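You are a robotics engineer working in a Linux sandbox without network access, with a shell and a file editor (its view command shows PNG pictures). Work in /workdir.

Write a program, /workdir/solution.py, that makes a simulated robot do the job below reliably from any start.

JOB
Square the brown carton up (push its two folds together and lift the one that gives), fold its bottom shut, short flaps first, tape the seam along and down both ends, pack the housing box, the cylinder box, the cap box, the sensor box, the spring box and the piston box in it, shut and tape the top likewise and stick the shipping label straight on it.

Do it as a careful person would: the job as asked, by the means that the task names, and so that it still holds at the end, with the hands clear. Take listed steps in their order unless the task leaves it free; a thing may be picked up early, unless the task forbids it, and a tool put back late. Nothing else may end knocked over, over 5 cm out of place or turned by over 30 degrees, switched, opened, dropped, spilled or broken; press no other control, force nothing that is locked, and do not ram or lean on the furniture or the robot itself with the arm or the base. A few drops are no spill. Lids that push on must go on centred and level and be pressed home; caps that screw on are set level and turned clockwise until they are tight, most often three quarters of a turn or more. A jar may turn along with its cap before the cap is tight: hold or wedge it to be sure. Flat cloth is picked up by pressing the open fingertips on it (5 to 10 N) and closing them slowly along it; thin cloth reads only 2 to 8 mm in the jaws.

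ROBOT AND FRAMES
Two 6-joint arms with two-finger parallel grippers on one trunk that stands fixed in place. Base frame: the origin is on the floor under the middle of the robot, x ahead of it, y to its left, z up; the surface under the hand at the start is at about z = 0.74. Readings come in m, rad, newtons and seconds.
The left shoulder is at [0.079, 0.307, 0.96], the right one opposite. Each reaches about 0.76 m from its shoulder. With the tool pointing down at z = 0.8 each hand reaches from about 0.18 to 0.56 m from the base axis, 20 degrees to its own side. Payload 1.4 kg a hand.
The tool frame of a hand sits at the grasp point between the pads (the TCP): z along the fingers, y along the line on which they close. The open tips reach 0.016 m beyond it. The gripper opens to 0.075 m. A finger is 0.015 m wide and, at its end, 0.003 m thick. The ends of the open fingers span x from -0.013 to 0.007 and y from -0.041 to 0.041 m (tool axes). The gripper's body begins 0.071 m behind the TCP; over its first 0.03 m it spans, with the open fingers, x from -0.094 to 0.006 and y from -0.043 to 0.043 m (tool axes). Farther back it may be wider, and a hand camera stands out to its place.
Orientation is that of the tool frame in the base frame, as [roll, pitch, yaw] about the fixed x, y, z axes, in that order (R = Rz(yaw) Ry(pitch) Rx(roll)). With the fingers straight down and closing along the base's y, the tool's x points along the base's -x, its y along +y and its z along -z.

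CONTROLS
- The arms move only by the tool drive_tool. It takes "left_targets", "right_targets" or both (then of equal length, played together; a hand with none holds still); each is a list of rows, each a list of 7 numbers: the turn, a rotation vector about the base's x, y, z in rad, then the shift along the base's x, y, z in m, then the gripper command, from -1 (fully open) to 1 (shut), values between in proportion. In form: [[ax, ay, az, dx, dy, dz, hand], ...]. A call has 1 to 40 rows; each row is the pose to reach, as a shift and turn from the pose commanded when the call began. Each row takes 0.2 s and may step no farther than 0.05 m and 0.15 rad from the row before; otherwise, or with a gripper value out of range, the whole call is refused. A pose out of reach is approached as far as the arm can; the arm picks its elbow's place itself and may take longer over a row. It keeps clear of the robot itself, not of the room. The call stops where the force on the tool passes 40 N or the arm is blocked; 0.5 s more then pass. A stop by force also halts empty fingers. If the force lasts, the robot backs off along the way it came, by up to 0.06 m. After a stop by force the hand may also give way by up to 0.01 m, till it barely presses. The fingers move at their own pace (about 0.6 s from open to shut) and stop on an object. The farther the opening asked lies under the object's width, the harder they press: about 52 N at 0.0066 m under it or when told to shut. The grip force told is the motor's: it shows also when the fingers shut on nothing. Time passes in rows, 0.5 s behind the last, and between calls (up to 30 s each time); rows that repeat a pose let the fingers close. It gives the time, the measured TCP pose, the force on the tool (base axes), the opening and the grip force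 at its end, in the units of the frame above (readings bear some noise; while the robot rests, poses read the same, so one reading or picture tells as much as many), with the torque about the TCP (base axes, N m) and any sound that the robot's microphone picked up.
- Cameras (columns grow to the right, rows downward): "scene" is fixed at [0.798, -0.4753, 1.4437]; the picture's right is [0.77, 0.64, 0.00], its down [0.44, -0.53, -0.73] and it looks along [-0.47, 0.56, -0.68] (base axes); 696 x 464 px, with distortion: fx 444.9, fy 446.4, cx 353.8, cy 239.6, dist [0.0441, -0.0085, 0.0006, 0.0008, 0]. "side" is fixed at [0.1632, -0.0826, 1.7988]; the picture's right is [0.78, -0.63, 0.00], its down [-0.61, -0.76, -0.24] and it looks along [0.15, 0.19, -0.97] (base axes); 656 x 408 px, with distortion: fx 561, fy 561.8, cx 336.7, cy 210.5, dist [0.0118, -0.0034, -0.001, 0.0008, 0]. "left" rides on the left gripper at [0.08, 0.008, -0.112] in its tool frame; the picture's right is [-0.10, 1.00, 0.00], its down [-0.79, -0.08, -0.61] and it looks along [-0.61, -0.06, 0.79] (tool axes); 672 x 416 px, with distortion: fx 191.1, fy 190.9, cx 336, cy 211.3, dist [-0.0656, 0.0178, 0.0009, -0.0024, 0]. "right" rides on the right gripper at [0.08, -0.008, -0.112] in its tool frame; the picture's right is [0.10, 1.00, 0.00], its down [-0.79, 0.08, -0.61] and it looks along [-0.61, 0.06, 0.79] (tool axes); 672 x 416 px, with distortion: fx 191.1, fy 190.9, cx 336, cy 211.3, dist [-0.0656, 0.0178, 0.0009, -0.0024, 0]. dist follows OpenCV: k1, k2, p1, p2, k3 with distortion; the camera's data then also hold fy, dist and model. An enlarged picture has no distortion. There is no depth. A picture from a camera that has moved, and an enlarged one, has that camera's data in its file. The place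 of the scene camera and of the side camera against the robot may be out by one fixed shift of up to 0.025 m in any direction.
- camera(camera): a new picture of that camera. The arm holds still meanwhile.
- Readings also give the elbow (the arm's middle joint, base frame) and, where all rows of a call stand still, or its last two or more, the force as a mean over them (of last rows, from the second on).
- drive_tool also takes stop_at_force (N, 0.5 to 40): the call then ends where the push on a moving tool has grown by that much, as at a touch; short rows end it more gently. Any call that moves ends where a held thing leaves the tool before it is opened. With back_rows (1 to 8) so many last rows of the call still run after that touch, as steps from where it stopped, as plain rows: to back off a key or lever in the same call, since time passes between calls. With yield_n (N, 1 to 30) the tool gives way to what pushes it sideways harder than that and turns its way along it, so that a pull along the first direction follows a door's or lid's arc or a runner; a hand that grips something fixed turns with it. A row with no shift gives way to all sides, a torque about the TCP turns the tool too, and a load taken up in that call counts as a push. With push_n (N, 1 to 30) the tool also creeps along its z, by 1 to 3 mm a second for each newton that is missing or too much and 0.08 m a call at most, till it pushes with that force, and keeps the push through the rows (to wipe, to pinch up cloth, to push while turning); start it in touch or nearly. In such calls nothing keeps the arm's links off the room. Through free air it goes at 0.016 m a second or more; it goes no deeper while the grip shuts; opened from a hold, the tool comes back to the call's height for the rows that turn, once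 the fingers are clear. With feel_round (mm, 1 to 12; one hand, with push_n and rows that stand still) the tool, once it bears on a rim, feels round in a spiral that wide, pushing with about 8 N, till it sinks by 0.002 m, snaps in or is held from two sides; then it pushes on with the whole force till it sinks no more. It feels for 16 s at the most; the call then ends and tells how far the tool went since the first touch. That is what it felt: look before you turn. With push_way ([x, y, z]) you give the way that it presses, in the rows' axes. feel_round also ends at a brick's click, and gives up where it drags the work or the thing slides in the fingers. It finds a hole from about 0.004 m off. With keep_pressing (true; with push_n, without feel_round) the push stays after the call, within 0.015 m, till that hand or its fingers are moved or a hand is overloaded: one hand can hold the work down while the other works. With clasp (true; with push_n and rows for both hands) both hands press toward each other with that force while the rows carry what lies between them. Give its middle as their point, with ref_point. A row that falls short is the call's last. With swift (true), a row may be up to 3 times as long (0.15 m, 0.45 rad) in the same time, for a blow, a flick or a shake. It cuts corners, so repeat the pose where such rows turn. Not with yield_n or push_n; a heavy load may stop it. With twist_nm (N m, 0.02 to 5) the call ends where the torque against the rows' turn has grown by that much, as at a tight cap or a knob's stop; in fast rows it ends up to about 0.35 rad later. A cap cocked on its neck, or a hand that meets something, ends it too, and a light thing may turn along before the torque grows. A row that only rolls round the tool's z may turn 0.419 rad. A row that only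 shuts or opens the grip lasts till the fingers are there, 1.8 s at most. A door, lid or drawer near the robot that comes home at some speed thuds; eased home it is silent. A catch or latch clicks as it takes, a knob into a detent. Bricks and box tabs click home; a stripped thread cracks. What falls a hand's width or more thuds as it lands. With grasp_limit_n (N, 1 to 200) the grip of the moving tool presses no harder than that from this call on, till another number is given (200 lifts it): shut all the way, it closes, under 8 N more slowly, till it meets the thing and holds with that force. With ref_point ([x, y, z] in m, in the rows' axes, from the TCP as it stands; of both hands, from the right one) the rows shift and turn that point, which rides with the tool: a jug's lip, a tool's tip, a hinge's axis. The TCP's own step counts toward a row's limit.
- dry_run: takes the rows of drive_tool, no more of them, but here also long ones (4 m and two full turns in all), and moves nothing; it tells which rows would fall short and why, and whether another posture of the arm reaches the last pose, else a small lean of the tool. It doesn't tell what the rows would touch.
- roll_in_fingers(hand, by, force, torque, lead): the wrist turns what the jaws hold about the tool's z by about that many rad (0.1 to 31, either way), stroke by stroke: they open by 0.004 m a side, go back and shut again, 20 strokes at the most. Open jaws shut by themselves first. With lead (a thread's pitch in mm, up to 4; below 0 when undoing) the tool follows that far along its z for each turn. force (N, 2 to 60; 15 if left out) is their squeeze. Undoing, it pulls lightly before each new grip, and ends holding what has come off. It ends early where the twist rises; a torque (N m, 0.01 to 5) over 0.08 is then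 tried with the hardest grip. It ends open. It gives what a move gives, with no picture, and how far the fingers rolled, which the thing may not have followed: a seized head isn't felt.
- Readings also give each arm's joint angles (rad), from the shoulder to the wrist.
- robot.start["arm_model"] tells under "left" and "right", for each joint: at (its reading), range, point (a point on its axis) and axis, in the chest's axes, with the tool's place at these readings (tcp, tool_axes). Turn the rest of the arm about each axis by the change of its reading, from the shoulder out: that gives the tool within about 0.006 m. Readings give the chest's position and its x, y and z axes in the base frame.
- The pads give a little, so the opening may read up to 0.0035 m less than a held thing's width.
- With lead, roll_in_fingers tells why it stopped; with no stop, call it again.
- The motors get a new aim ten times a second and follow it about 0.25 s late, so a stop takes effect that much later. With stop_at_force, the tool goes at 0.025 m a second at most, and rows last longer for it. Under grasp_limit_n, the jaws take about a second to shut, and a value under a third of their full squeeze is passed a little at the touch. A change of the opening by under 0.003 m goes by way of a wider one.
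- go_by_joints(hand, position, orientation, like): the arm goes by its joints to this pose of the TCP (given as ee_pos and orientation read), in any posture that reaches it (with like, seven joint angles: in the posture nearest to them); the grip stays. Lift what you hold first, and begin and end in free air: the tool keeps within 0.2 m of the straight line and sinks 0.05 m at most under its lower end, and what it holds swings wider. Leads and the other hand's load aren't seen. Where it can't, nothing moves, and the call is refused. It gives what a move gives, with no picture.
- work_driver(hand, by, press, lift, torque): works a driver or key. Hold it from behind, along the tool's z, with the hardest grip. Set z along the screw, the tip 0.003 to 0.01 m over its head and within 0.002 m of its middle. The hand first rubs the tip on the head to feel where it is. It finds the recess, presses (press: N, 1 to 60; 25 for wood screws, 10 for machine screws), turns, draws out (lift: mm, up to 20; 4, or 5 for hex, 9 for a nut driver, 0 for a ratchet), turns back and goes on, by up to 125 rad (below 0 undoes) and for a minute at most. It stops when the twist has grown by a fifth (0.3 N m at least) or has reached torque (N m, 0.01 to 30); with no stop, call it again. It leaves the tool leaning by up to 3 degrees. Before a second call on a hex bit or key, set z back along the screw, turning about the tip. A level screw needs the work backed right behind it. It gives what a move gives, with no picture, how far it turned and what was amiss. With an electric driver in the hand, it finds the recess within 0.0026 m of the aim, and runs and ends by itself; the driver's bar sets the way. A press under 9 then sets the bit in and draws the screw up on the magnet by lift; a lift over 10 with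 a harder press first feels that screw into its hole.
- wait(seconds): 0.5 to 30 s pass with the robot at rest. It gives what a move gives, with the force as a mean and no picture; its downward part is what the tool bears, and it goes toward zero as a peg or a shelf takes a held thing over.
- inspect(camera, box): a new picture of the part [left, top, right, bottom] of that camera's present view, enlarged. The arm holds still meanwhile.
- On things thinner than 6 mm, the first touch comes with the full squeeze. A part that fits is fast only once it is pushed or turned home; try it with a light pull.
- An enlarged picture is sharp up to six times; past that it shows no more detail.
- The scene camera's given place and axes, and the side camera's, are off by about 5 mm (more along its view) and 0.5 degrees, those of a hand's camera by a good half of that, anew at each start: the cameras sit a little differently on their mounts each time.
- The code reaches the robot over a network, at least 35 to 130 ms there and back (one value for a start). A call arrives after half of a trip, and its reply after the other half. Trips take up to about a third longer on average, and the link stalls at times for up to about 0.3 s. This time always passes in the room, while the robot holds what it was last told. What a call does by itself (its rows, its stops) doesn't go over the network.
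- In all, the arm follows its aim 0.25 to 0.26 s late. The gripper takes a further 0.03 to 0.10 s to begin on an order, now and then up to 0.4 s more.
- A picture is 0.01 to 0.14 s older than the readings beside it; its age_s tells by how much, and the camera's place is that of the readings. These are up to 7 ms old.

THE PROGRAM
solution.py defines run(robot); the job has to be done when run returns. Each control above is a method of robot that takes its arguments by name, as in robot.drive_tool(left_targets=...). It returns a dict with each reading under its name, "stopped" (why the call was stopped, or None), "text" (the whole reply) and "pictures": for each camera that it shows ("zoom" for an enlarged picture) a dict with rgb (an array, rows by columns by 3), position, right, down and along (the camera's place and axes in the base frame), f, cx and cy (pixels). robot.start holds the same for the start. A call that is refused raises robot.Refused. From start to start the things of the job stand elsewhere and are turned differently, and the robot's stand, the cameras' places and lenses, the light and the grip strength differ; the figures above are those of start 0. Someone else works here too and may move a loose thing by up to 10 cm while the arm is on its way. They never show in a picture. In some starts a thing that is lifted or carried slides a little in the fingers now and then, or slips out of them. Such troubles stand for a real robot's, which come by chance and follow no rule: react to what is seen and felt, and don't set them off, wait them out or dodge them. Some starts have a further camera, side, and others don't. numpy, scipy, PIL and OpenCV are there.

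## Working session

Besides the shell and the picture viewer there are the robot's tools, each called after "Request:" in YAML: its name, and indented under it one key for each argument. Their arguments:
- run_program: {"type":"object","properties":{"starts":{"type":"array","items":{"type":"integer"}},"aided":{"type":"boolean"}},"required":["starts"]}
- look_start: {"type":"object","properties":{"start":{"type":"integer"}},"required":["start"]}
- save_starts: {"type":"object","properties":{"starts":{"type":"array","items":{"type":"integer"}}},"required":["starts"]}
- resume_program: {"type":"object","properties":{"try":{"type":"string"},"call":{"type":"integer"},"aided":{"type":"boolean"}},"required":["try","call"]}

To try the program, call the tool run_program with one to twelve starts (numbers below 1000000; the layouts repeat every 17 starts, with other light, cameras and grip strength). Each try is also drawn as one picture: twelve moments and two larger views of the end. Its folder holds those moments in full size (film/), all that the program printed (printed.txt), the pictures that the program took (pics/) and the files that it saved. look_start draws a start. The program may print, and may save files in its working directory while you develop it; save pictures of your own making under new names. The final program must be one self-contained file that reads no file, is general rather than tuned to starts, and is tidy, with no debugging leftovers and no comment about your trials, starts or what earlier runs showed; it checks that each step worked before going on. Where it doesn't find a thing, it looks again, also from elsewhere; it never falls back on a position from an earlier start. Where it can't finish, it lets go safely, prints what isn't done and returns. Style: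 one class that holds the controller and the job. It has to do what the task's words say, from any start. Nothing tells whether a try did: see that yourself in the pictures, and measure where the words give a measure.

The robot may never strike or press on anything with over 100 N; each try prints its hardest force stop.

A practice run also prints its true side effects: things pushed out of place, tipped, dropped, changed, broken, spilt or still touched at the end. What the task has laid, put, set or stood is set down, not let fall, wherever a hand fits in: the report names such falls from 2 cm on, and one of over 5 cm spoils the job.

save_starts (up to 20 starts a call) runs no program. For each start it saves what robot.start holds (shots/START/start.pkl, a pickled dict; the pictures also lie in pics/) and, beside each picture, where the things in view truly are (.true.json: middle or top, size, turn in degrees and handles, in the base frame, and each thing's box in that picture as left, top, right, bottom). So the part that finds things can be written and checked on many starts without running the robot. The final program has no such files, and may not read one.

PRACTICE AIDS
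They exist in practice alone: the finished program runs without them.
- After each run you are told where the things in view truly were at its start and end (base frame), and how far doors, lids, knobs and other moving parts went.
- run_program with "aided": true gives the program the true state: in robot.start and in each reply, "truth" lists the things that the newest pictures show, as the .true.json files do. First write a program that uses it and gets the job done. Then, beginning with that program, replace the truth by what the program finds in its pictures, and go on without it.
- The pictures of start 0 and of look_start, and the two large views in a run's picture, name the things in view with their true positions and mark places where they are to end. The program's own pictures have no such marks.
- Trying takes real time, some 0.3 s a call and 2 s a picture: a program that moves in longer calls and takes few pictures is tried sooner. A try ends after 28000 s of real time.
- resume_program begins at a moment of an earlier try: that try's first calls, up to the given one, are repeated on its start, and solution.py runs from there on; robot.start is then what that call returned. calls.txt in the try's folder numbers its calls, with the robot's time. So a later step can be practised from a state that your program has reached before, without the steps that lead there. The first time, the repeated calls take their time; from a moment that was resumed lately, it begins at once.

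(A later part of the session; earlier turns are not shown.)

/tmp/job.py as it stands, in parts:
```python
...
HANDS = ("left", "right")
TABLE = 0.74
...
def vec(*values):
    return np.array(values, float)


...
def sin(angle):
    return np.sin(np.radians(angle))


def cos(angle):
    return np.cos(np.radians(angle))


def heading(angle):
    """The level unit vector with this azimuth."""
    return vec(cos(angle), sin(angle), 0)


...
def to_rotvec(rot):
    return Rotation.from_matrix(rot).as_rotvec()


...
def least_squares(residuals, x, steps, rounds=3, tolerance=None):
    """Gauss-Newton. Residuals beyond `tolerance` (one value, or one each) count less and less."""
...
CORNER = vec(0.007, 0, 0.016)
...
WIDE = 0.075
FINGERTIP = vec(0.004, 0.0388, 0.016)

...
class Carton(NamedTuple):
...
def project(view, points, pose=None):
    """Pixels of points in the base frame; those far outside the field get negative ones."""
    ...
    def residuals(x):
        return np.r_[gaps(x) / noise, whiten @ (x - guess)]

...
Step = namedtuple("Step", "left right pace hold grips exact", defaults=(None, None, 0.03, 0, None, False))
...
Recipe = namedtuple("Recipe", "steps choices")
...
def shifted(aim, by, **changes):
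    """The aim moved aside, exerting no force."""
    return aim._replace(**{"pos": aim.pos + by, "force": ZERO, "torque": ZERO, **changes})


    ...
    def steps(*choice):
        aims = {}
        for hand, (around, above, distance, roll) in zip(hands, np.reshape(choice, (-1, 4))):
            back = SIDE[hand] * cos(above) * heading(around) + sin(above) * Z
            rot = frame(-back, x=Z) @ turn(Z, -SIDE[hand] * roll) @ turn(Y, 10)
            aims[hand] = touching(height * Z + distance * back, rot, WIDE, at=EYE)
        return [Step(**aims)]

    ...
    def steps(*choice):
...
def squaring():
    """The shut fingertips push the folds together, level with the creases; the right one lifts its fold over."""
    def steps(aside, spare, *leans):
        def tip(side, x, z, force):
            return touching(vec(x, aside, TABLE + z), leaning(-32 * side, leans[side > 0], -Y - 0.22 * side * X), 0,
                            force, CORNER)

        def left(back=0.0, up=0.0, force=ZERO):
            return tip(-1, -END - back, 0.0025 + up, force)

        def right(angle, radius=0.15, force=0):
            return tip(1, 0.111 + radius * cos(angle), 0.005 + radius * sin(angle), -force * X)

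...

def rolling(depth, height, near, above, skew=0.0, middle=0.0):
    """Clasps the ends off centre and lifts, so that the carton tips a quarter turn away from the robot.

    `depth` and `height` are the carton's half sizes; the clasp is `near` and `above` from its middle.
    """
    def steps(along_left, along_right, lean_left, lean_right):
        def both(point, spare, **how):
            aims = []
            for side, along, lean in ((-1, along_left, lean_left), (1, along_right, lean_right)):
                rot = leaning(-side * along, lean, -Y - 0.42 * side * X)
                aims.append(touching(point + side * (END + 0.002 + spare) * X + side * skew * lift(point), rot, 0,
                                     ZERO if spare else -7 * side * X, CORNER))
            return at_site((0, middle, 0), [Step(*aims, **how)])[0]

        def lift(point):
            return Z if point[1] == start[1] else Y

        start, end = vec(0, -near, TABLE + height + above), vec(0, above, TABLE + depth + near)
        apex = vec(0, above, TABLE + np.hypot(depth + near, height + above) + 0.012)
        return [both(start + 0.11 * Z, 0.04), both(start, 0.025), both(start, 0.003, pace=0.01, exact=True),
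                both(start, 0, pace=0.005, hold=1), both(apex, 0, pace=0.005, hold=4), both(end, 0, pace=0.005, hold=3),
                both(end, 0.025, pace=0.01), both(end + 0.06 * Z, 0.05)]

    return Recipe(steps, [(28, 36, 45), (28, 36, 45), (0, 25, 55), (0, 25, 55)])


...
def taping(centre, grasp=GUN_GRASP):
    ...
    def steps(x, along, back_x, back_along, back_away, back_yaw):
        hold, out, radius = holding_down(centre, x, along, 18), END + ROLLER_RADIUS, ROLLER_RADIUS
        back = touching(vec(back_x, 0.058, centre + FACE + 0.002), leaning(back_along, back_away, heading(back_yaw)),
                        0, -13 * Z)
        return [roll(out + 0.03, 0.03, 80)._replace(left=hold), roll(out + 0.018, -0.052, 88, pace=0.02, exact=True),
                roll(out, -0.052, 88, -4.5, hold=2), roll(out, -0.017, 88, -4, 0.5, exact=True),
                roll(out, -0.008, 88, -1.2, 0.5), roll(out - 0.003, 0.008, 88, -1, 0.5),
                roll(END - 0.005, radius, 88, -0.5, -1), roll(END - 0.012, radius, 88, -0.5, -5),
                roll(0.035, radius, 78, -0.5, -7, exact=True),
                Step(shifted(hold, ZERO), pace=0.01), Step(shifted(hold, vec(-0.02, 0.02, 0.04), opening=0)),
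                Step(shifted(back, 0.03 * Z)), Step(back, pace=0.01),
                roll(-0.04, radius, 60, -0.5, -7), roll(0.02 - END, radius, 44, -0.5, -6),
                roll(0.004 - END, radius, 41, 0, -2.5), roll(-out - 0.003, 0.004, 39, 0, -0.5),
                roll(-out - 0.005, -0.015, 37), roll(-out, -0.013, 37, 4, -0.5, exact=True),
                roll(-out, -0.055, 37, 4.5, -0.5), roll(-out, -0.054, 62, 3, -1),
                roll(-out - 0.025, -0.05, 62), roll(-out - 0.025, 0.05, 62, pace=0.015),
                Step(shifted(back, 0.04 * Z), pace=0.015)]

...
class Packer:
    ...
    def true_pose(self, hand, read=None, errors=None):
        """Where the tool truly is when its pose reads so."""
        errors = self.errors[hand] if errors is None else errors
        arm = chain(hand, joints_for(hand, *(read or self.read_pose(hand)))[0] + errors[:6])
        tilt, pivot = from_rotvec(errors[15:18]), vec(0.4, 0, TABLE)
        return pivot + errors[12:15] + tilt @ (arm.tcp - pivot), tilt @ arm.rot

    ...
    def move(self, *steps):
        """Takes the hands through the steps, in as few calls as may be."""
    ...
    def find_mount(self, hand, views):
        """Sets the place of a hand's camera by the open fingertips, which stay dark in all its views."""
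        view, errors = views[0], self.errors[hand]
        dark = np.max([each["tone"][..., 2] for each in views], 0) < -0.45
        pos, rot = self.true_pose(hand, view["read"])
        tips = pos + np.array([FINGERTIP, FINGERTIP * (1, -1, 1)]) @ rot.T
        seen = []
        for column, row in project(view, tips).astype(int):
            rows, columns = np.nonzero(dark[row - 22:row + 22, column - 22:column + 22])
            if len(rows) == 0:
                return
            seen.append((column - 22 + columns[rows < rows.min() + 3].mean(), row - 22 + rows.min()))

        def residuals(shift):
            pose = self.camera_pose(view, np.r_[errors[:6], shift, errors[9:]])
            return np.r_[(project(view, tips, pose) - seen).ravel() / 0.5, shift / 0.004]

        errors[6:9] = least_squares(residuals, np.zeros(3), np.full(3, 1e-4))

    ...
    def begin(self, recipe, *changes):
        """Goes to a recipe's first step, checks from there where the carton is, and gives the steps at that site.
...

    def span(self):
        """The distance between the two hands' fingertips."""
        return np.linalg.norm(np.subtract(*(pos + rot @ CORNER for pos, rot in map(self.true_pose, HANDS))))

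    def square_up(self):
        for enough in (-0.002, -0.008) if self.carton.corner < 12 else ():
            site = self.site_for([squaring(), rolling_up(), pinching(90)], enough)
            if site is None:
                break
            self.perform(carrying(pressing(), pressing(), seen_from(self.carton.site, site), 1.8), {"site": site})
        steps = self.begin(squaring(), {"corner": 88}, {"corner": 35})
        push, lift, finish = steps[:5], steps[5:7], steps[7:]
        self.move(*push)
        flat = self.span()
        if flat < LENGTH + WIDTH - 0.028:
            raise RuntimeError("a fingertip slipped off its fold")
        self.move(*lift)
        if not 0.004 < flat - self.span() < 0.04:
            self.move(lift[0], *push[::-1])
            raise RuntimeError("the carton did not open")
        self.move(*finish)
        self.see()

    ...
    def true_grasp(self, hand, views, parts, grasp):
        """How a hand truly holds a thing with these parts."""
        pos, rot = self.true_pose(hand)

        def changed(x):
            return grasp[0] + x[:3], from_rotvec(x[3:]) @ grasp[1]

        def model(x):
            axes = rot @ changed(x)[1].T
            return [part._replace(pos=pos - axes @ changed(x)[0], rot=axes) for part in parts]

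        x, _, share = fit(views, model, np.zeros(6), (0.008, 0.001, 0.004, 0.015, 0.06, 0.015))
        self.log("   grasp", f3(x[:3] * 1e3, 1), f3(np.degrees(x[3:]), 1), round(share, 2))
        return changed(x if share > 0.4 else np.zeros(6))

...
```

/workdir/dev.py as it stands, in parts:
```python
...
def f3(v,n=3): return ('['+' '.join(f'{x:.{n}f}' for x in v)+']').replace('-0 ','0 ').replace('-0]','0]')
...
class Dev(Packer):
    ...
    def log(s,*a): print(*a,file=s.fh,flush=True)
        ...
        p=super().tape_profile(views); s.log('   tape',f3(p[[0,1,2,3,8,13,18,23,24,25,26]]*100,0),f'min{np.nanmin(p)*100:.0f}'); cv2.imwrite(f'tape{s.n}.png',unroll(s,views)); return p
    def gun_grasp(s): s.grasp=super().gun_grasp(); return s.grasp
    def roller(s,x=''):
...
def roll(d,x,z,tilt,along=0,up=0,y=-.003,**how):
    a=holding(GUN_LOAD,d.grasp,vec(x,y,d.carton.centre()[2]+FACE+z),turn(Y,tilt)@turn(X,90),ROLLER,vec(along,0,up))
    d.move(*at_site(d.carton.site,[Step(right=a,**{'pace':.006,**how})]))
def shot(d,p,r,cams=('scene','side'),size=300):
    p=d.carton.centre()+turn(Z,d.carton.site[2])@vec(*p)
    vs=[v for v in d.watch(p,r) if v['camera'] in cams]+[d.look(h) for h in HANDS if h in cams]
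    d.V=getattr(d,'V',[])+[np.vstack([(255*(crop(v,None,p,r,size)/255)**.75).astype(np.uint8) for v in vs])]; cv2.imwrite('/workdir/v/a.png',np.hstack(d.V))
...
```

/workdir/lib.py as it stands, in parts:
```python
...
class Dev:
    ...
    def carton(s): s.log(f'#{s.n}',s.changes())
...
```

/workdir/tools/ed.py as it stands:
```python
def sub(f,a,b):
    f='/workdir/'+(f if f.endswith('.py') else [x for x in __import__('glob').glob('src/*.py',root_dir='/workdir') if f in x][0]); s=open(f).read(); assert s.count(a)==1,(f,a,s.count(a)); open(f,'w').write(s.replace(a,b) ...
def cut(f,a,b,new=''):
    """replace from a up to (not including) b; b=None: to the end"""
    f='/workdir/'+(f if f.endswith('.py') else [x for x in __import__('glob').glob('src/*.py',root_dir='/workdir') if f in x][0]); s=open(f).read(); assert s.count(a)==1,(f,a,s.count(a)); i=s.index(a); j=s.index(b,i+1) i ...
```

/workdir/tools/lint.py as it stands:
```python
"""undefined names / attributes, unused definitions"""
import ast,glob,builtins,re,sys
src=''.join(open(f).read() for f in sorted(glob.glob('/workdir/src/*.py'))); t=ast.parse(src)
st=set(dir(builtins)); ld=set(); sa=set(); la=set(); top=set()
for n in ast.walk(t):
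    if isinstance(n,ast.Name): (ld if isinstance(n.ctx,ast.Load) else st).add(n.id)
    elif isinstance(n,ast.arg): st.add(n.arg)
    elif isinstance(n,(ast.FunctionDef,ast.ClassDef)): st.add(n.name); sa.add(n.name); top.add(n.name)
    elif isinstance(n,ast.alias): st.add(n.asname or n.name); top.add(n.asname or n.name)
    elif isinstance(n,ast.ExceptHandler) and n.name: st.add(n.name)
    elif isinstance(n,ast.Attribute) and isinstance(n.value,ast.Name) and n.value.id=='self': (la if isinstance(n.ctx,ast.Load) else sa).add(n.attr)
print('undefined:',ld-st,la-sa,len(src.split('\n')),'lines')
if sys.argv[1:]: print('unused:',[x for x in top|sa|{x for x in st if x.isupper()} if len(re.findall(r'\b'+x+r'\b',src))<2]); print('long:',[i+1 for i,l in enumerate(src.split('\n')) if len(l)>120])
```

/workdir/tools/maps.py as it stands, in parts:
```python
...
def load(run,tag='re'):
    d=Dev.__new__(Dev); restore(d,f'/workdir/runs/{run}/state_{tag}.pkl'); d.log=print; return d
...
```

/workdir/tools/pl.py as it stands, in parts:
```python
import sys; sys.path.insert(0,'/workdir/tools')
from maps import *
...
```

View /workdir/v/a.png

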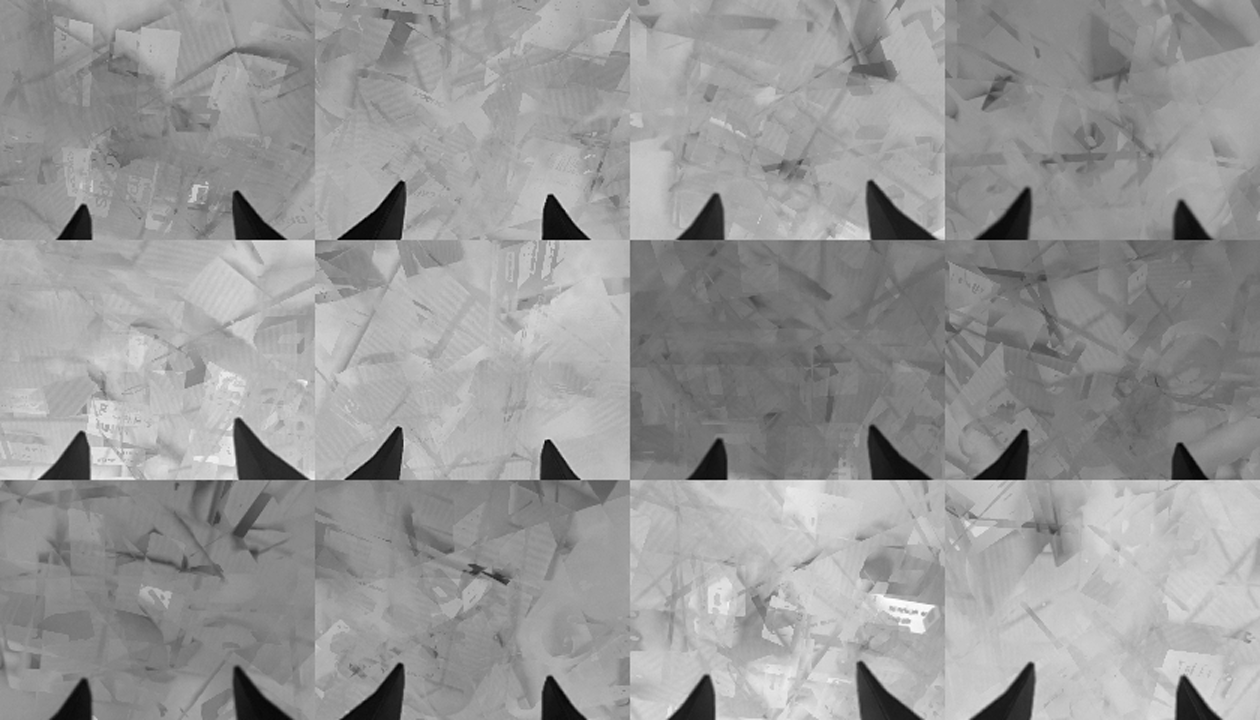

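```bash
cd /workdir && cat > /tmp/f1.py <<'E'
import sys; sys.path.insert(0,'/workdir')
from dev import *
D=pickle.load(open('/tmp/fing.pkl','rb'))
def spot(grey,px,area):
    patch=cv2.resize(cv2.getRectSubPix(grey,(41,41),tuple(map(float,px))),None,fx=8,fy=8)
    dark,light=np.percentile(patch,(2,60))
    m=cv2.morphologyEx((patch<(dark+light)/2).astype(np.uint8),cv2.MORPH_OPEN,np.ones((3,3),np.uint8))
    n,lab=cv2.connectedComponents(m); k=lab.flat[np.argmin(patch)]
    return px+(np.argwhere(lab==k)[:area*64].mean(0)[::-1]+.5)/8-20.5
def solve(v,seen,T):
    tips=np.array([T,T*(1,-1,1)])
    return least_squares(lambda s:np.r_[(project(v,tips,(v['pose'][0]+s,v['pose'][1]))-seen).ravel()/.3,s/.004],np.zeros(3),np.full(3,1e-4))
R={}
for area,sl in((20,slice(None)),(60,slice(None)),(60,slice(0,5)),(60,slice(4,9))):
    S=[]
    for n,v,g,e,op in D:
        G=np.zeros((416,672),np.float32); G[60:220,230:440]=np.median(g[sl],0)
        S.append(np.array([spot(G,p,area) for p in project(v,np.array([FINGERTIP,FINGERTIP*(1,-1,1)]))]))
    T=lambda x:vec(.004,*x)
    x=least_squares(lambda x:np.mean([solve(d[1],s,T(x)) for d,s in zip(D,S)],0),FINGERTIP[1:],np.full(2,1e-4))
    E=np.array([solve(d[1],s,T(x)) for d,s in zip(D,S)]); R[area,sl.start]=E
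    print(area,sl,x,E.std(0)*1e3,(E-R[20,None]).std(0)*1e3,(E-R.get((60,None),E)).std(0)*1e3)
old=np.array([d[3][6:9] for d in D]); print((old-R[60,None]).mean(0)*1e3,(old-R[60,None]).std(0)*1e3)
for d,e in zip(D,R[60,None]):
    if d[0][:3]=='081': print(d[0],f3(e*1e3,1),f3(d[3][6:9]*1e3,1))
E
cd /tmp && python f1.py
```

```text
20 slice(None, None, None) [0.04016738 0.01644155] [2.54920969 1.7675239  2.65264685] [0. 0. 0.] [0. 0. 0.]
60 slice(None, None, None) [0.03988546 0.0124521 ] [2.55496684 1.72588707 2.49541157] [0.09589176 0.18661934 0.23670099] [0. 0. 0.]
60 slice(0, 5, None) [0.03990141 0.01239605] [2.54937552 1.73124884 2.47746184] [0.14596975 0.17984802 0.27970033] [0.08056998 0.03369031 0.13259828]
60 slice(4, 9, None) [0.03989642 0.01239125] [2.56418217 1.72180319 2.63674599] [0.23967156 0.25398813 0.27779631] [0.28650299 0.15558765 0.36188707]
[-0.96331596  0.23841625 -1.08501407] [1.20389302 0.45725068 0.59308128]
081_start51l [-4.4 0.4 0.4] [-5.3 1.0 0.7]
081_start51r [-1.0 -2.0 1.7] [-2.3 -0.9 0.5]
081_start52l [0.4 0.4 -3.5] [0.3 0.8 -4.3]
081_start52r [-2.4 0.9 3.0] [-3.4 0.9 1.2]
081_start54l [0.1 0.3 -0.5] [0.1 1.0 -1.9]
081_start54r [-2.5 2.2 -4.0] [-4.5 2.8 -4.4]
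081_start55l [1.8 -0.2 -4.9] [2.6 -0.3 -7.0]
081_start55r [-4.0 2.5 -1.1] [-6.8 2.6 -2.5]
081_start57l [3.5 0.6 -1.2] [3.3 0.3 -2.8]
081_start57r [0.5 1.5 1.0] [0.4 2.2 -0.8]
081_start59l [3.9 0.7 1.9] [4.2 1.4 0.9]
081_start59r [1.7 -3.6 0.4] [1.1 -2.7 -0.6]
081_start64l [1.9 3.6 -1.3] [1.2 3.0 -2.8]
081_start64r [-2.1 -0.1 0.9] [-5.5 0.6 -0.1]
081_start65l [5.0 2.3 -5.2] [5.6 2.4 -5.7]
081_start65r [5.5 2.6 -0.6] [3.8 2.8 -1.8]
```

```bash
cd /workdir && for r in runs/081*; do echo $r; grep -h "span" $r/log.txt | tr '\n' ' '; echo; done; ls runs | tail -4; cat runs/083*/log.txt | head -20; cat runs/083*/solution.py
```

```text
runs/081_start51
   span288 [-72.2 -34.7 18.0] [215.2 -23.5 35.5]    span290 [-73.6 -35.8 17.6] [215.5 -31.3 34.0]    span290 [-76.6 -17.6 18.5] [212.9 -34.6 29.0] 
runs/081_start52
   span359 [-107.6 -28.0 3.4] [251.0 -31.8 6.2]    span359 [-109.2 -27.3 2.7] [241.5 -21.8 79.1]    span362 [-109.3 -25.8 1.5] [252.3 -31.8 4.4]    span363 [-110.1 -25.2 1.5] [244.9 -19.9 78.0]    span361 [-107.8 -24.7 5.1] [252.8 -30.6 5.2]    span363 [-109.5 -23.9 2.6] [246.6 -21.1 74.1] 
runs/081_start54
   span360 [-103.4 -17.4 1.6] [256.6 -11.7 8.6]    span345 [-105.9 -19.3 -0.9] [224.4 2.3 95.2] 
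runs/081_start55
   span360 [-108.3 -5.4 3.7] [252.0 -8.0 8.3]    span351 [-108.9 -5.1 2.5] [232.8 -12.5 80.9] 
runs/081_start57
   span361 [-106.8 -3.0 4.6] [254.0 -6.9 5.9]    span351 [-107.8 -2.7 3.6] [235.2 -2.2 78.5] 
runs/081_start59
   span362 [-108.1 -20.4 2.8] [254.3 -22.7 8.7]    span352 [-109.0 -19.8 2.2] [234.6 -18.0 79.2] 
runs/081_start64
   span363 [-107.0 -20.4 1.4] [255.8 -16.0 8.5]    span353 [-107.9 -19.9 0.6] [235.6 -11.4 80.2] 
runs/081_start65
   span358 [-108.9 -24.7 3.5] [249.1 -26.8 8.9]    span359 [-110.0 -24.6 2.5] [241.6 -27.2 73.2]    span359 [-108.3 -24.4 3.2] [250.3 -26.8 6.5]    span359 [-109.5 -24.3 2.8] [242.8 -28.4 72.9]    span358 [-108.1 -24.1 3.3] [250.3 -27.1 7.1]    span359 [-109.3 -24.1 2.8] [242.9 -27.6 73.5] 
081_start64
081_start65
082_start51
083_start52
   plan squarin m4  1s
   fit4 0.83 [490 11 -82] c3 [-2 1 -2 0] err[-2 0 0 0]
#72 move L RF[-4 2 3] 
#73 move L R 
0 [-1.3 -0.4] [0.7 2.0]
#74 move LF[1 1 4] RF[4 -2 5] 
3 [-1.7 -1.9] [4.5 4.7]
#75 move LF[3 0 7] Re[-3 -3 -3]F[0 0 5] 
6 [-2.3 -2.9] [6.7 5.3]
#76 move LF[-3 2 11] Re[-3 -2 -4]F[-1 1 9] 
9 [-2.8 -3.7] [10.6 8.9]
#77 move Le[-3 3 -3]F[2 0 13] Re[-3 -3 -5]F[1 0 13] 
12 [-2.9 -4.4] [13.4 12.6]
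#82 move L R 
#83 settle L R 
#84 settle R 
   span379 [-114.7 -23.7 2.6] [264.8 -24.9 5.3]
import sys; sys.path.insert(0,'/workdir')
from dev import *
def low(d,h):
    p,R=d.true_pose(h); return min((p+R@vec(x,y,.016))[2] for x in(-.008,.007) for y in(-.003,.003))-TABLE
def run(robot):
    d=Dev(robot,sorted(glob.glob(f'/workdir/runs/081_start{os.getcwd().split("start")[1]}/state_recover??.pkl'))[0])
    S=d.begin(squaring()); d.move(*S[:3])
    for f in (0,3,6,9,12):
        d.move(Step(*(a._replace(pos=a.pos-.003*Z,force=-f*Z) for a in S[2][:2]),.004))
        d.log(f,f3([low(d,h)*1e3 for h in HANDS],1),f3([d.readings[h+'_force'][2] for h in HANDS],1))
    shot(d,(-.19,0,0),.04); shot(d,(.19,0,0),.04)
    d.move(*S[2:4]); d.span(); shot(d,(-.19,0,0),.04); shot(d,(.19,0,0),.04)
```

```bash
cd /workdir && ls runs/081_start65/*.pkl runs/081_start52/*.pkl && grep -n "FAIL\|===\|plan" runs/081_start65/log.txt | head -20 && cat > solution.py <<'E'
import sys; sys.path.insert(0,'/workdir')
from dev import *
def low(d,h):
    p,R=d.true_pose(h); return min((p+R@vec(x,y,.016))[2] for x in(-.008,.007) for y in(-.003,.003))-TABLE
def run(robot):
    d=Dev(robot,sorted(glob.glob(f'/workdir/runs/081_start{os.getcwd().split("start")[1]}/state_recover??.pkl'))[0])
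    S=d.begin(squaring()); d.move(*S[:3])
    d.move(Step(*(a._replace(pos=a.pos-.003*Z,force=-5*Z) for a in S[2][:2]),.004,1))
    d.log(f3([low(d,h)*1e3 for h in HANDS],1))
    for h in HANDS: d.errors[h][14]-=low(d,h)+.001
    d.move(*S[2:4]); tips(d); d.chunk=3
    d.move(*S[4:7]); d.span()
    shot(d,(-.19,-.025,0),.03); shot(d,(.17,-.025,.07),.03)
    u=heading(d.carton.site[2])
    for f in (4,8,12,16):
        d.move(Step(S[6].left._replace(force=S[6].left.force+f*u),S[6].right._replace(force=S[6].right.force-f*u),.008)); d.span()
E
```

```text
runs/081_start52/rec.pkl
runs/081_start52/state_fail104.pkl
runs/081_start52/state_fail56.pkl
runs/081_start52/state_fail79.pkl
runs/081_start52/state_recover65.pkl
runs/081_start52/state_recover88.pkl
runs/081_start52/state_survey.pkl
runs/081_start65/rec.pkl
runs/081_start65/state_fail105.pkl
runs/081_start65/state_fail58.pkl
runs/081_start65/state_fail80.pkl
runs/081_start65/state_recover67.pkl
runs/081_start65/state_recover89.pkl
runs/081_start65/state_survey.pkl
24:=== survey call 45 t=127 real=140 cpu=14
25:   plan squarin rolling pinchin m0  6s
26:   plan squarin m0  2s
37:FAIL square_up RuntimeError('the carton did not open') square_up:1756
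38:=== fail58 call 58 t=179 real=186 cpu=19
42:=== recover67 call 67 t=209 real=210 cpu=21
43:   plan squarin rolling pinchin m-2  3s
44:   plan squarin m-2  1s
55:FAIL square_up RuntimeError('the carton did not open') square_up:1756
56:=== fail80 call 80 t=248 real=245 cpu=25
60:=== recover89 call 89 t=277 real=266 cpu=26
61:   plan squarin rolling pinchin m-1  5s
62:   plan squarin m-1  3s
76:FAIL square_up RuntimeError('the carton did not open') square_up:1756
77:=== fail105 call 105 t=320 real=314 cpu=32
```

Request:
resume_program:
  try: "081_start65"
  call: 67
  aided: true

```text
start 65: the program crashed; ended at 252 s after 30 calls; force stops 1, the hardest at 40 N; side effects: pk carton left is still touched; pk carton right bottom is still touched; picture: runs/084_start65/film.png
truly, at the start (base frame, m): brown carton middle [0.475, 0.023, 0.742], turned -62.0 degrees; housing box middle [0.355, 0.239, 0.763], turned 96.0 degrees; brown carton inside top [0.44, 0.004, 0.818], turned -62.0 degrees; cylinder box middle [0.345, 0.369, 0.765], turned 91.0 degrees; cap box middle [0.435, 0.245, 0.766], turned 93.0 degrees; sensor box middle [0.425, 0.375, 0.761], turned 97.0 degrees; spring box middle [0.508, 0.251, 0.762], turned 98.0 degrees; piston box middle [0.498, 0.38, 0.763], turned 92.0 degrees; shipping label middle [0.636, -0.411, 0.815], turned -91.0 degrees; brown carton left bottom flap middle [0.388, 0.016, 0.748], turned to 0.0 degrees (shut 90.0, open 0.0); brown carton front bottom flap middle [0.401, -0.017, 0.742], turned to 0.0 degrees (shut 90.0, open 0.0); order board middle [0.435, 0.313, 0.744], turned 94.0 degrees; brown carton left wall middle [0.458, 0.054, 0.748], turned to 2.0 degrees (shut 90.0, open 0.0);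 brown carton back bottom flap middle [0.472, -0.149, 0.751], turned to 0.0 degrees (shut 90.0, open 0.0); brown carton left top flap middle [0.529, 0.092, 0.748], turned to 0.0 degrees (shut 90.0, open 0.0); brown carton right bottom flap middle [0.492, -0.178, 0.744], turned to -0.0 degrees (shut 90.0, open 0.0)
truly, at the end (base frame, m): brown carton middle [0.487, 0.012, 0.799], turned -60.0 degrees; housing box middle [0.355, 0.239, 0.763], turned 96.0 degrees; brown carton inside top [0.433, 0.028, 0.865], turned -60.0 degrees; cylinder box middle [0.345, 0.369, 0.765], turned 91.0 degrees; cap box middle [0.435, 0.245, 0.766], turned 93.0 degrees; sensor box middle [0.425, 0.375, 0.761], turned 97.0 degrees; spring box middle [0.508, 0.251, 0.762], turned 98.0 degrees; piston box middle [0.498, 0.38, 0.763], turned 92.0 degrees; shipping label middle [0.636, -0.411, 0.815], turned -91.0 degrees; brown carton right bottom flap middle [0.496, -0.162, 0.9], turned to 1.0 degrees (shut 90.0, open 0.0); brown carton right wall middle [0.566, -0.122, 0.899], turned to 2.7 degrees (shut 90.0, open 0.0); brown carton back wall middle [0.549, -0.093, 0.887], turned to 177.3 degrees (shut 90.0, open 0.0); brown carton back bottom flap middle [0.476, -0.135, 0.888], turned to -0.9 degrees (shut 90.0, open 0.0); brown carton left wall middle [0.47, 0.042, 0.787], turned to 2.7 degrees (shut 90.0, open 0.0); brown carton left bottom flap middle [0.401, 0.002, 0.788], turned to 0.0 degrees (shut 90.0, open 0.0); brown carton right top flap middle [0.635, -0.082, 0.898], turned to -0.1 degrees (shut 90.0, open 0.0)
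truly, parts that move: brown carton left bottom flap turns from 90 (shut) to 0 (open) degrees: 0 at the start, 0 to 0 on the way, 0 at the end; brown carton front bottom flap turns from 90 (shut) to 0 (open) degrees: 0 at the start, 0 to 0 on the way, 0 at the end; brown carton left wall turns from 90 (shut) to 0 (open) degrees: 2 at the start, 2 to 2.7 on the way, 2.7 at the end; brown carton back bottom flap turns from 90 (shut) to 0 (open) degrees: 0 at the start, -0.9 to 0 on the way, -0.9 at the end; brown carton left top flap turns from 90 (shut) to 0 (open) degrees: 0 at the start, 0 to 0 on the way, 0 at the end; brown carton right bottom flap turns from 90 (shut) to 0 (open) degrees: -0 at the start, -0 to 1 on the way, 1 at the end; brown carton front top flap turns from 90 (shut) to 0 (open) degrees: 0 at the start, 0 to 0 on the way, -0 at the end; brown carton back wall turns from 90 (shut) to 0 (open) degrees: 178 at the start, 177.3 to 178 on the way, 177.3 at the end
Traceback (most recent call last):
  File "solution.py", line 16, in run
    d.move(Step(S[6].left._replace(force=S[6].left.force+f*u),S[6].right._replace(force=S[6].right.force-f*u),.008)); d.span()
    ~~~~~~^^^^^^^^^^^^^^^^^^^^^^^^^^^^^^^^^^^^^^^^^^^^^^^^^^^^^^^^^^^^^^^^^^^^^^^^^^^^^^^^^^^^^^^^^^^^^^^^^^^^^^^^^^
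  File "/workdir/runs/084_start65/job.py", line 1253, in move
    self.drive({hand: path[first:first + 40] for hand, path in paths.items()})
    ~~~~~~~~~~^^^^^^^^^^^^^^^^^^^^^^^^^^^^^^^^^^^^^^^^^^^^^^^^^^^^^^^^^^^^^^^^
  File "/workdir/dev.py", line 45, in drive
    for i in range(0,n,k): s.drive1({h:P[i:i+k] for h,P in steps.items()})
                           ~~~~~~~~^^^^^^^^^^^^^^^^^^^^^^^^^^^^^^^^^^^^^^^
  File "/workdir/dev.py", line 48, in drive1
    try: super().drive(steps)
         ~~~~~~~~~~~~~^^^^^^^
  File "/workdir/runs/084_start65/job.py", line 1301, in drive
    raise RuntimeError(reply["stopped"])
RuntimeError: stopped in row 3 (right hand): the force on the tool passed its limit at 40 N (the readings are from after the stop); the commanded pose is now the measured one
```

```bash
cd /workdir && cat runs/084*/log.txt
```

```text
   plan squarin m-2  2s
   fit4 0.77 [488 20 -61] c3 [2 1 -2 -1] err[-1 -1 1 0]
#74 move L Re[-6 0 -2]F[-7 0 2] 
#75 move Le[-4 2 -2]F[-2 1 8] Re[-7 0 0]F[0 -1 6] 
[-2.1 -0.0]
#76 move L RF[12 -3 -3] 
#77 settle L 
#78 settle R 
#79 L[-112 -25 3]z2 F[-3 1] R[255 -27 3]z6 F[9 -2] c[-1 1 3] y0 t1 w[2.0]
#80 L[-111 -25 4]z2 F[-8 1] R[253 -27 5]z6 F[-2 1] c[-1 1 4] y0 t1 w[2.0]
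#81 L[-110 -25 4]z2 F[-12 4] R[252 -26 7]z5 F[15 -2] c[-1 1 4] y0 t1 w[2.0]
#82 L[-109 -25 4]z2 F[-13 0] R[250 -26 9]z5 F[9 0] c[-1 1 5] y0 t2 w[2.0]
#83 L[-109 -25 4]z2 F[-16 5] R[249 -27 19]z17 F[9 1] c[-1 1 8] y0 t3 w[2.0]
#84 L[-109 -25 4]z2 F[-15 4] R[247 -27 39]z36 F[8 1] c[-2 2 14] y0 t6 w[2.0]
#85 L[-110 -25 4]z2 F[-12 4] R[243 -27 68]z60 F[20 0] c[-3 1 22] y0 t11 w[2.1]
#86 L[-110 -25 3]z2 F[-12 5] R[242 -28 74]z68 F[12 1] c[-3 1 24] y0 t12 w[2.1]
   span359 [-110.0 -25.1 3.4] [241.7 -28.1 74.3]
#91 L[-109 -25 4]z2 F[-17 5] R[239 -26 82]z68 F[19 1] c[-4 2 26] y0 t13 w[2.1]
#92 L[-109 -25 4]z2 F[-14 4] R[237 -25 85]z68 F[13 3] c[-3 3 27] y1 t14 w[2.1]
   span356 [-109.0 -25.1 4.0] [237.5 -24.5 85.1]
#93 L[-109 -25 4]z2 F[-17 6] R[234 -23 94]z68 F[16 3] c[-4 3 30] y1 t15 w[2.1]
#94 L[-108 -25 4]z2 F[-18 4] R[233 -21 94]z68 F[20 5] c[-5 4 30] y1 t15 w[2.1]
   span353 [-108.0 -25.3 4.3] [233.2 -21.2 94.2]
#95 L[-107 -25 5]z2 F[-22 2] R[229 -19 101]z68 F[18 5] c[-6 4 32] y1 t16 w[2.1]
#96 L[-107 -25 5]z2 F[-26 3] R[227 -18 106]z68 F[20 6] c[-6 4 34] y2 t17 w[2.1]
   span349 [-107.1 -25.1 4.8] [227.0 -18.0 105.8]
#97 L[-100 -21 3]z3 F[1 -2] R[192 -19 115]z115 F[5 -1] c[15 7 60] y1 t32 w[2.7]
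```

View /workdir/v/a.png

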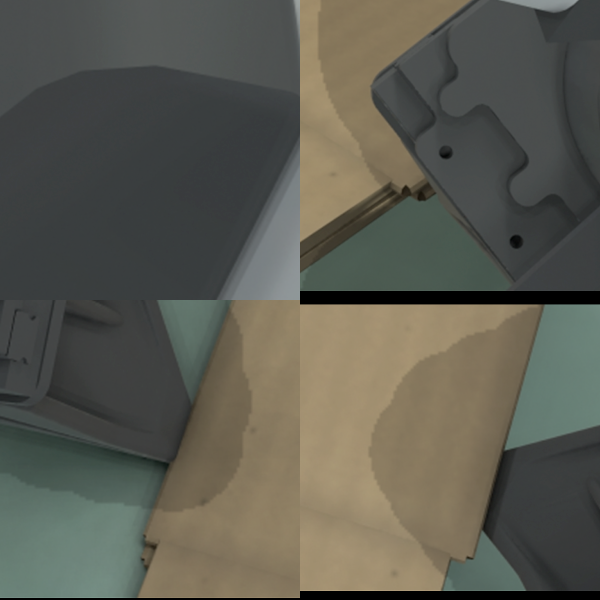

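```bash
cd /workdir && for r in runs/081*; do echo $r; awk '/=== survey/{f=1} f&&/plan|fit/{print} /span/{exit}' $r/log.txt; done; sed -n '/=== survey/,/=== square_up/p' runs/081_start55/log.txt | tail -12
```

```text
runs/081_start51
   plan squarin rolling pinchin m-137  6s
   plan squarin rolling pinchin m12 [334 106 -97] 20s
   fit4 0.78 [282 80 -26] c2 [1 1 -1 0] err[-1 0 -1 0]
   fit4 0.93 [340 100 -93] c2 [4 0 0 -1] err[-1 -1 0 1]
   fit4 0.86 [340 100 -93] c2 [8 1 0 -1] err[-1 -1 0 1]
runs/081_start52
   plan squarin rolling pinchin m2  16s
   plan squarin m2  4s
   fit4 0.79 [489 10 -82] c3 [-1 1 0 0] err[-1 1 0 0]
runs/081_start54
   fit4 0.90 [445 60 -110] c2 [0 0 -1 1] err[0 1 0 0]
runs/081_start55
   plan squarin rolling pinchin m-3  11s
   plan squarin rolling pinchin m12 [383 -21 -73] 5s
   fit4 0.89 [366 -32 -101] c2 [0 0 -1 0] err[0 0 0 0]
   fit4 0.88 [378 -19 -73] c2 [1 -1 -1 0] err[1 0 0 0]
   fit4 0.79 [377 -20 -73] c2 [3 0 0 0] err[0 -1 0 0]
runs/081_start57
   plan squarin rolling pinchin m3  11s
   plan squarin m3  7s
   fit4 0.86 [487 -73 -93] c3 [-2 2 1 -2] err[0 -2 1 0]
runs/081_start59
   plan squarin rolling pinchin m-1  10s
   plan squarin m-1  6s
   fit4 0.92 [455 -42 -93] c3 [0 1 -2 0] err[-1 -1 1 0]
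runs/081_start64
   plan squarin rolling pinchin m2  8s
   plan squarin rolling pinchin m11 [349 65 -97] 4s
   fit4 0.83 [434 42 -99] c2 [1 1 0 -1] err[0 0 0 0]
   fit4 0.87 [362 64 -97] c2 [5 3 2 -3] err[0 0 0 0]
   fit4 0.90 [362 63 -97] c2 [7 3 2 -3] err[-1 -1 0 0]
runs/081_start65
   plan squarin rolling pinchin m0  6s
   plan squarin m0  2s
   fit4 0.77 [489 20 -62] c3 [2 0 -1 -1] err[-1 -1 0 0]
#66 square_ LF[-3 3 4] R 
#67 square_ R 
#68 square_ RF[8 -2 -3] 
#69 square_ Le[2 -5 1]F[-8 15 7] Re[-4 8 3]F[-1 -12 1] 
   span360 [-108.3 -5.4 3.7] [252.0 -8.0 8.3]
#70 square_ Le[2 -4 0]F[-6 14 5] Re[-10 12 13]F[-1 -11 3] lw=32
   span351 [-108.9 -5.1 2.5] [232.8 -12.5 80.9]
#71 square_ L Re[0 4 6] 
#72 square_ L RF[-6 0 -3] carton[375 4 742 -77 0] lw=87
#73 square_ L RF[-4 0 -1] board[360 287 744 -90 0]
   fit4 0.72 [374 5 -77] c87 [2 -2 -2 1] err[1 -1 0 0]
=== square_up call 79 t=226 real=244 cpu=29
```

```bash
cd /workdir
cat > /tmp/e.py <<'E'
import sys; sys.path.insert(0,'/workdir/tools')
from ed import *
sub('b_arm','FINGERTIP = vec(0.004, 0.0388, 0.016)','FINGERTIP = vec(0.004, 0.0399, 0.0124)')
cut('g_survey','        dark = np.max([each["tone"]','        def residuals(shift)','''        grey = np.median([each["rgb"].mean(2) for each in views], 0)
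        pos, rot = self.true_pose(hand, view["read"])
        tips = pos + np.array([FINGERTIP, FINGERTIP * (1, -1, 1)]) @ rot.T
        seen = []
        for pixel in project(view, tips):
            patch = cv2.resize(cv2.getRectSubPix(grey, (41, 41), pixel.tolist()), None, fx=8, fy=8)
            blobs = cv2.connectedComponents(np.uint8(patch < np.percentile(patch, (2, 60)).mean()))[1]
            topmost = np.argwhere(blobs == blobs.flat[patch.argmin()])[:60 * 8 ** 2]
            seen.append(pixel + (topmost.mean(0)[::-1] + 0.5) / 8 - 20.5)

''')
sub('g_survey','.ravel() / 0.5, shift','.ravel() / 0.3, shift')
sub('g_survey','"""Sets the place of a hand\'s camera by the open fingertips, which stay dark in all its views."""','"""Sets the place of a hand\'s camera by the last 60 pixels of each open finger, dark in all its views."""')
cut('e_moves','        def right(angle, radius=0.15, force=0):','def rolling(','''        def right(angle, radius=0.15, push=0, down=0):
            return tip(1, 0.111 + radius * cos(angle), 0.007 + radius * sin(angle), vec(-push, 0, -down))

        beside = right(0, 0.152 + spare)
        return [Step(left(spare, 0.1), shifted(beside, 0.1 * Z)), Step(left(spare, 0.02), shifted(beside, 0.02 * Z)),
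                Step(left(spare, -0.003, -5 * Z), shifted(beside, -0.008 * Z, force=-5 * Z), 0.004, 1),
                Step(left(spare, 0.002), beside, 0.004), Step(left(0.002), right(0, 0.155), 0.004, exact=True),
                Step(left(-0.005), right(0, 0.146), 0.004),
                *(Step(left(0, 0, push * X - min(push, 5) * Z), right(angle, push=push, down=down), 0.008)
                  for angle, push, down in ((0, 16, 0), (12, 16, 0), (25, 13, 0), (45, 6, 0), (60, 4, 0), (80, 3, 0),
                                            (108, 2, 3))),
                Step(left(0.01, 0.05), right(112, down=4)), Step(left(0.12, 0.2)),
                *(Step(None, right(angle, radius, 0, down), 0.008, hold) for angle, radius, down, hold in
                  ((124, 0.15, 5, 0), (136, 0.15, 8, 8), (132, 0.155, 0, 0), (116, 0.16, 0, 0), (100, 0.166, 0, 0),
                   (75, 0.174, 0, 0), (65, 0.21, 0, 0)))]

    return Recipe(steps, [(-0.025, -0.005, 0.02), (0.005, 0.011, 0.012), (2, 7, 35), (2, 7, 35)])


''')
cut('h_carton','        for enough in (-0.002','            site = self.site_for','        for enough in (0.004, -0.004) if self.carton.corner < 12 else ():\n')
cut('h_carton','        push, lift, finish = steps[:5]','        flat = self.span()','''        touch, push, lift, finish = steps[:3], steps[3:7], steps[7:9], steps[9:]
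        self.move(*touch)
        for hand in HANDS:
            self.errors[hand][14] += np.clip(TABLE - self.fingertip(hand)[2], -0.004, 0.004)
        self.move(*push)
''')
sub('h_carton','self.move(lift[0], *push[::-1])','self.move(lift[0], *push[::-1], touch[1])')
cut('h_carton','    def span(self):','    def square_up','''    def fingertip(self, hand):
        pos, rot = self.true_pose(hand)
        return pos + rot @ CORNER

    def span(self):
        return np.linalg.norm(self.fingertip("left") - self.fingertip("right"))

''')
sub('h_carton','''        self.log("   grasp", f3(x[:3] * 1e3, 1), f3(np.degrees(x[3:]), 1), round(share, 2))\n''','')
sub('e_moves','''                        0, -13 * Z)
''','''                        0, -15 * Z)
        against = back._replace(force=back.force - 3 * X)
''')
sub('e_moves','''roll(-out, -0.013, 37, 4, -0.5, exact=True),
                roll(-out, -0.055, 37, 4.5, -0.5), roll(-out, -0.054, 62, 3, -1),
                roll(-out - 0.025, -0.05, 62),''','''roll(-out, -0.012, 37, 3, -0.5, exact=True),
                roll(-out, -0.012, 37, 8, -0.5, left=against, exact=True),
                roll(-out, -0.055, 37, 8, -0.5), roll(-out, -0.054, 62, 4, -1),
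                roll(-out - 0.025, -0.05, 62, left=back),''')
sub('e_moves','roll(out + 0.03, 0.03, 80)._replace(left=hold)','roll(out + 0.03, 0.03, 80, left=hold)')
sub('dev.py','    def gun_grasp(s):','''    def true_grasp(s,hand,views,parts,grasp):
        g=super().true_grasp(hand,views,parts,grasp); s.log('   grasp',f3((g[0]-grasp[0])*1e3,0),f3(np.degrees(to_rotvec(g[1]@grasp[1].T)),0)); return g
    def fingertip(s,h):
        p=super().fingertip(h)
        if traceback.extract_stack()[-2].name=='square_up': s.log(f'   touch {h} {(p[2]-TABLE)*1e3:.1f}')
        return p
    def gun_grasp(s):''')
E
python /tmp/e.py && python tools/lint.py x; sed -n '/=== tuck_bottom/,$p' runs/081_start64/log.txt | cut -c1-330 | head -50; cat tools/pl.py
```

```text
undefined: set() {'corner', 'upper', 'lower', 'lying', 'site'} 2019 lines
unused: ['__init__']
long: [224, 1027, 1475, 1514, 1639]
=== tuck_bottom call 122 t=334 real=346 cpu=38
   plan shuttin taping. rolling rolling towing. m-7 [408 2 -38] 27s
   fit3 0.88 [390 37 -86] c90 [96 -1 96 0] err[1 -2 0 0]
#128 perform L op2.4 
#129 perform L carton[354 -53 861 -40 90] lw=87
   fit4 0.77 [401 4 -40] c88 [95 -2 95 0] err[1 -2 0 0]
   fit4 0.70 [401 4 -40] c88 [95 0 94 0] err[1 -1 0 0]
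#142 perform L op2.8 R 
#143 perform Le[-4 5 -10]F[4 2 5] op30.9 Re[0 -8 -5]F[1 -2 14] carton[346 -60 861 -40 90] fbf=90 kbf=60
#144 perform Le[-5 10 -9]F[0 0 18] R lbf=98 kbf=90
   fit4 0.61 [395 -3 -41] c88 [89 88 91 88] err[1 -2 0 -1]
   fit4W 0.61 [395 -3 -41] c88 [89 88 91 88] err[1 -2 0 -1]
   fit4W 0.47 [392 -1 -41] c85 [89 58 92 55] err[-2 0 0 -1]
#154 take R op21.7 gun[396 -365 770 -92 1]
#155 take RF[0 0 -5] op21.7 gun[395 -365 838 -92 1]
   plan taping. m-15  1s
#156 tape RF[0 0 -6] op21.7 gun[535 -121 1082 -54 88]
   grasp [-1.6 -0.2 -1.3] [-1.0 -1.3 -0.2] 0.63
   plan taping. m-16  2s
#160 tape R op21.7 Le[-5 10 -9]F[0 0 17] gun[539 -126 996 -112 86]
#161 tape R op21.7 gun[544 -124 998 -107 87]
#162 tape RF[6 1 -2] op21.7 gun[539 -126 994 -111 86]
#163 tape RF[-2 0 -5] op21.7 
#164 tape Re[-5 1 -1]F[-6 -3 -10] op21.7 Le[-5 10 -9]F[0 0 19] gun[527 -117 1030 -107 86]
#165 tape Re[-6 0 -2]F[0 -3 -6] op21.7 
#166 tape Re[19 -85 -28]F[6 -4 -1] op21.7 Le[-10 12 -9]F[-1 1 19] carton[332 -56 861 -47 90] lw=89 gun[461 -96 1039 -74 78]
#167 tape Re[19 -100 -31]F[8 -6 -5] op21.7 carton[323 -54 862 -50 90] gun[451 -94 1039 -77 76]
#168 tape Re[22 -110 -31]F[4 -8 -5] op21.8 gun[446 -88 1043 -77 76] rbf=100
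#169 tape Re[23 -119 -30]F[5 -9 -5] op21.8 carton[320 -51 865 -50 90] gun[444 -82 1046 -78 75]
#174 tape Re[23 -120 -29]F[7 -6 -2] op21.8 Le[-111 36 2]F[-3 5 12]  !! left hand out of reach, approached as far as the arm can: row 1 (row 1: the arm would meet the other arm; short by 0.036 m and 0.14 rad)
#174 tape Re[23 -120 -29]F[7 -6 -2] op21.8 Le[-111 36 2]F[-3 5 12]  !! left hand out of reach, approached as far as the arm can: row 1 (row 1: the arm would meet the other arm; short by 0.036 m and 0.14 rad)
#174 tape Re[23 -120 -29]F[7 -6 -2] op21.8 Le[-111 36 2]F[-3 5 12]  !! left hand out of reach, approached as far as the arm can: row 1 (row 1: the arm would meet the other arm; short by 0.036 m and 0.14 rad)
#174 tape Re[23 -120 -29]F[7 -6 -2] op21.8 Le[-111 36 2]F[-3 5 12]  !! left hand out of reach, approached as far as the arm can: row 1 (row 1: the arm would meet the other arm; short by 0.036 m and 0.14 rad)
#174 tape Re[23 -120 -29]F[7 -6 -2] op21.8 Le[-111 36 2]F[-3 5 12]  !! left hand out of reach, approached as far as the arm can: row 1 (row 1: the arm would meet the other arm; short by 0.036 m and 0.14 rad)
FAIL seal-bottom RuntimeError('the left hand cannot reach where it should') seal:1859 tape:1874 move:1253 drive:45
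=== fail174 call 174 t=493 real=544 cpu=80
#175 let_go Le[20 -16 -58]F[-3 4 10] Re[0 -1 -20]F[6 -5 -2] op21.8  !! left hand out of reach, approached as far as the arm can: row 1 (row 1: the arm would meet the other arm; short by 0.032 m and 0.122 rad)
FAIL recover RuntimeError('the left hand cannot reach where it should') recover:1978 let_go:1974 move:1253 drive:45
=== fail175 call 175 t=494 real=545 cpu=80
#176 let_go LF[0 1 -5] RF[-3 -3 -7] op21.7 carton[298 -28 861 -57 90] gun[442 -79 1065 -78 75] lbf=96 fbf=54 kbf=54 lw=87 rbf=96
#179 approac RF[-5 -2 -3] op21.7 gun[394 -363 835 -91 1]
   grasp [-3.5 -0.0 1.0] [-0.3 0.1 -0.0] 0.91
#183 put_gun RF[-2 0 -6] op21.7 
#184 put_gun R op21.7 gun[394 -360 769 -92 0]
#185 put_gun R 
   fit4W 0.69 [358 12 -57] c88 [93 85 94 90] err[0 -1 0 0]
   fit4W 0.80 [359 11 -57] c87 [95 53 95 52] err[1 -2 0 0]
=== recover192 call 192 t=533 real=591 cpu=84
   fit4 0.79 [359 11 -57] c86 [95 53 94 52] err[0 -2 0 0]
#199 perform Le[-22 4 -9]F[-1 0 18] Re[26 -1 -8]F[4 2 4] op0.3 carton[289 -32 861 -55 90] fbf=80 kbf=91 rbf=100 lw=89
import sys; sys.path.insert(0,'/workdir/tools')
from maps import *
from multiprocessing import Pool
def get(s):
    d=load(RUNS[s]); d.carton=flat_carton(*d.places['carton']); return d
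def spy(r,o):
    def f(*a): o[:]=a; return r.steps(*a)
    return Recipe(f,r.choices)
def P(d,rs,site,**k):
    os_=[[] for r in rs]; t=time.time(); m,s,pl,co=d.plan([spy(r,o) for r,o in zip(rs,os_)],site,**k); parts=planes(d.obstacles(k.get('without',('carton',)))); w=[]
    for i,st in enumerate(pl):
        lab=[f'{i}.{j}{h[0]}{x}' for j,q in enumerate(st) for h in aims_of(q) for x in 'jc']; w+=zip(d.margins(at_site(s,st),parts),lab)
    if k.get('roaming'): w+=zip(d.footing(rim_balls(k['roaming']),parts,s),('things','room','edge'))
    return s,f"{m*1e3:.0f} c{np.linalg.norm(co):.1f} {min(w)[1]} ({s[0]:.2f},{s[1]:.2f},{s[2]:.0f}) "+'|'.join(' '.join(f'{x*(1e3 if c[2]<1 and c[0]>-1 else 1):.0f}' for x,c in zip(o,r.choices)) for o,r in zip(os_,rs))+f' {time.time()-t:.0f}s'
def allof(f):
    S=[int(a) for a in sys.argv[1:]] or [s for s in sorted(RUNS) if s!=2]
    for s,o in zip(S,Pool(2).imap(f,S)): print(s,o,flush=True)
```

```bash
cd /workdir && cat tools/maps.py; cat /tmp/t1.py
```

```text
import sys; sys.path.insert(0,'/workdir')
from dev import *
def load(run,tag='re'):
    d=Dev.__new__(Dev); restore(d,f'/workdir/runs/{run}/state_{tag}.pkl'); d.log=print; return d
RUNS={**{s:f'048_start{s}' for s in(0,1,3,4,5,6,7,9,12,13,14,16)},2:'047_start2',10:'047_start10',15:'047_start15',8:'047_start161'}
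K=3
def px(p): return tuple(np.round([(.75-p[1])*100*K,(.85-p[0])*100*K]).astype(int).tolist())
def draw(d):
    g=np.stack(np.meshgrid(.85-np.arange(95*K)/100/K,.75-np.arange(155*K)/100/K,indexing='ij'),-1)
    im=np.zeros(g.shape[:2]+(3,),np.uint8); im[on_floor(d.room,g)>.005]=90; im[on_floor(d.table,g)>.005]=(120,190,120)
    for n,p in d.places.items(): poly(im,THINGS[n].model(*p),(0,0,200) if n!='carton' else (0,100,160))
    poly(im,[BEAM],(255,255,255))
    for h in HANDS: cv2.circle(im,px(SHOULDER[h]),int(47*K),(255,0,0))
    return im
def poly(im,parts,col):
    for part in parts: cv2.polylines(im,[cv2.convexHull(np.array([px(q) for q in part.shape.starts@part.rot.T+part.pos]))],True,col)
def sheet(ims,cols=4,out='/workdir/v/a.png'):
    ims=list(ims)+[0*ims[0]]*(-len(ims)%cols); cv2.imwrite(out,np.vstack([np.hstack(ims[i:i+cols]) for i in range(0,len(ims),cols)]))
if __name__=='__main__':
    ims=[]
    for s in sorted(RUNS):
        try: im=draw(load(RUNS[s]))
        except Exception as e: print(s,repr(e)); continue
        cv2.putText(im,str(s),(5,20),0,.7,(255,255,255),2); ims.append(im)
    sheet(ims)
import sys; sys.path.insert(0,'/workdir/tools')
from pl import *
def f(s):
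    d=get(s); d.log=lambda *a:0; c=d.carton; R=[squaring(),rolling_up(),pinching(90)]
    a=P(d,R,c.site)[1]
    return a+' foot'+f3(np.array(d.footing(rim_balls(c),planes(d.obstacles(['carton'])),c.site))*1e3,0)+('\n      '+P(d,R,c.site,roaming=c)[1] if int(a.split()[0])<-2 else '')
allof(f)
```

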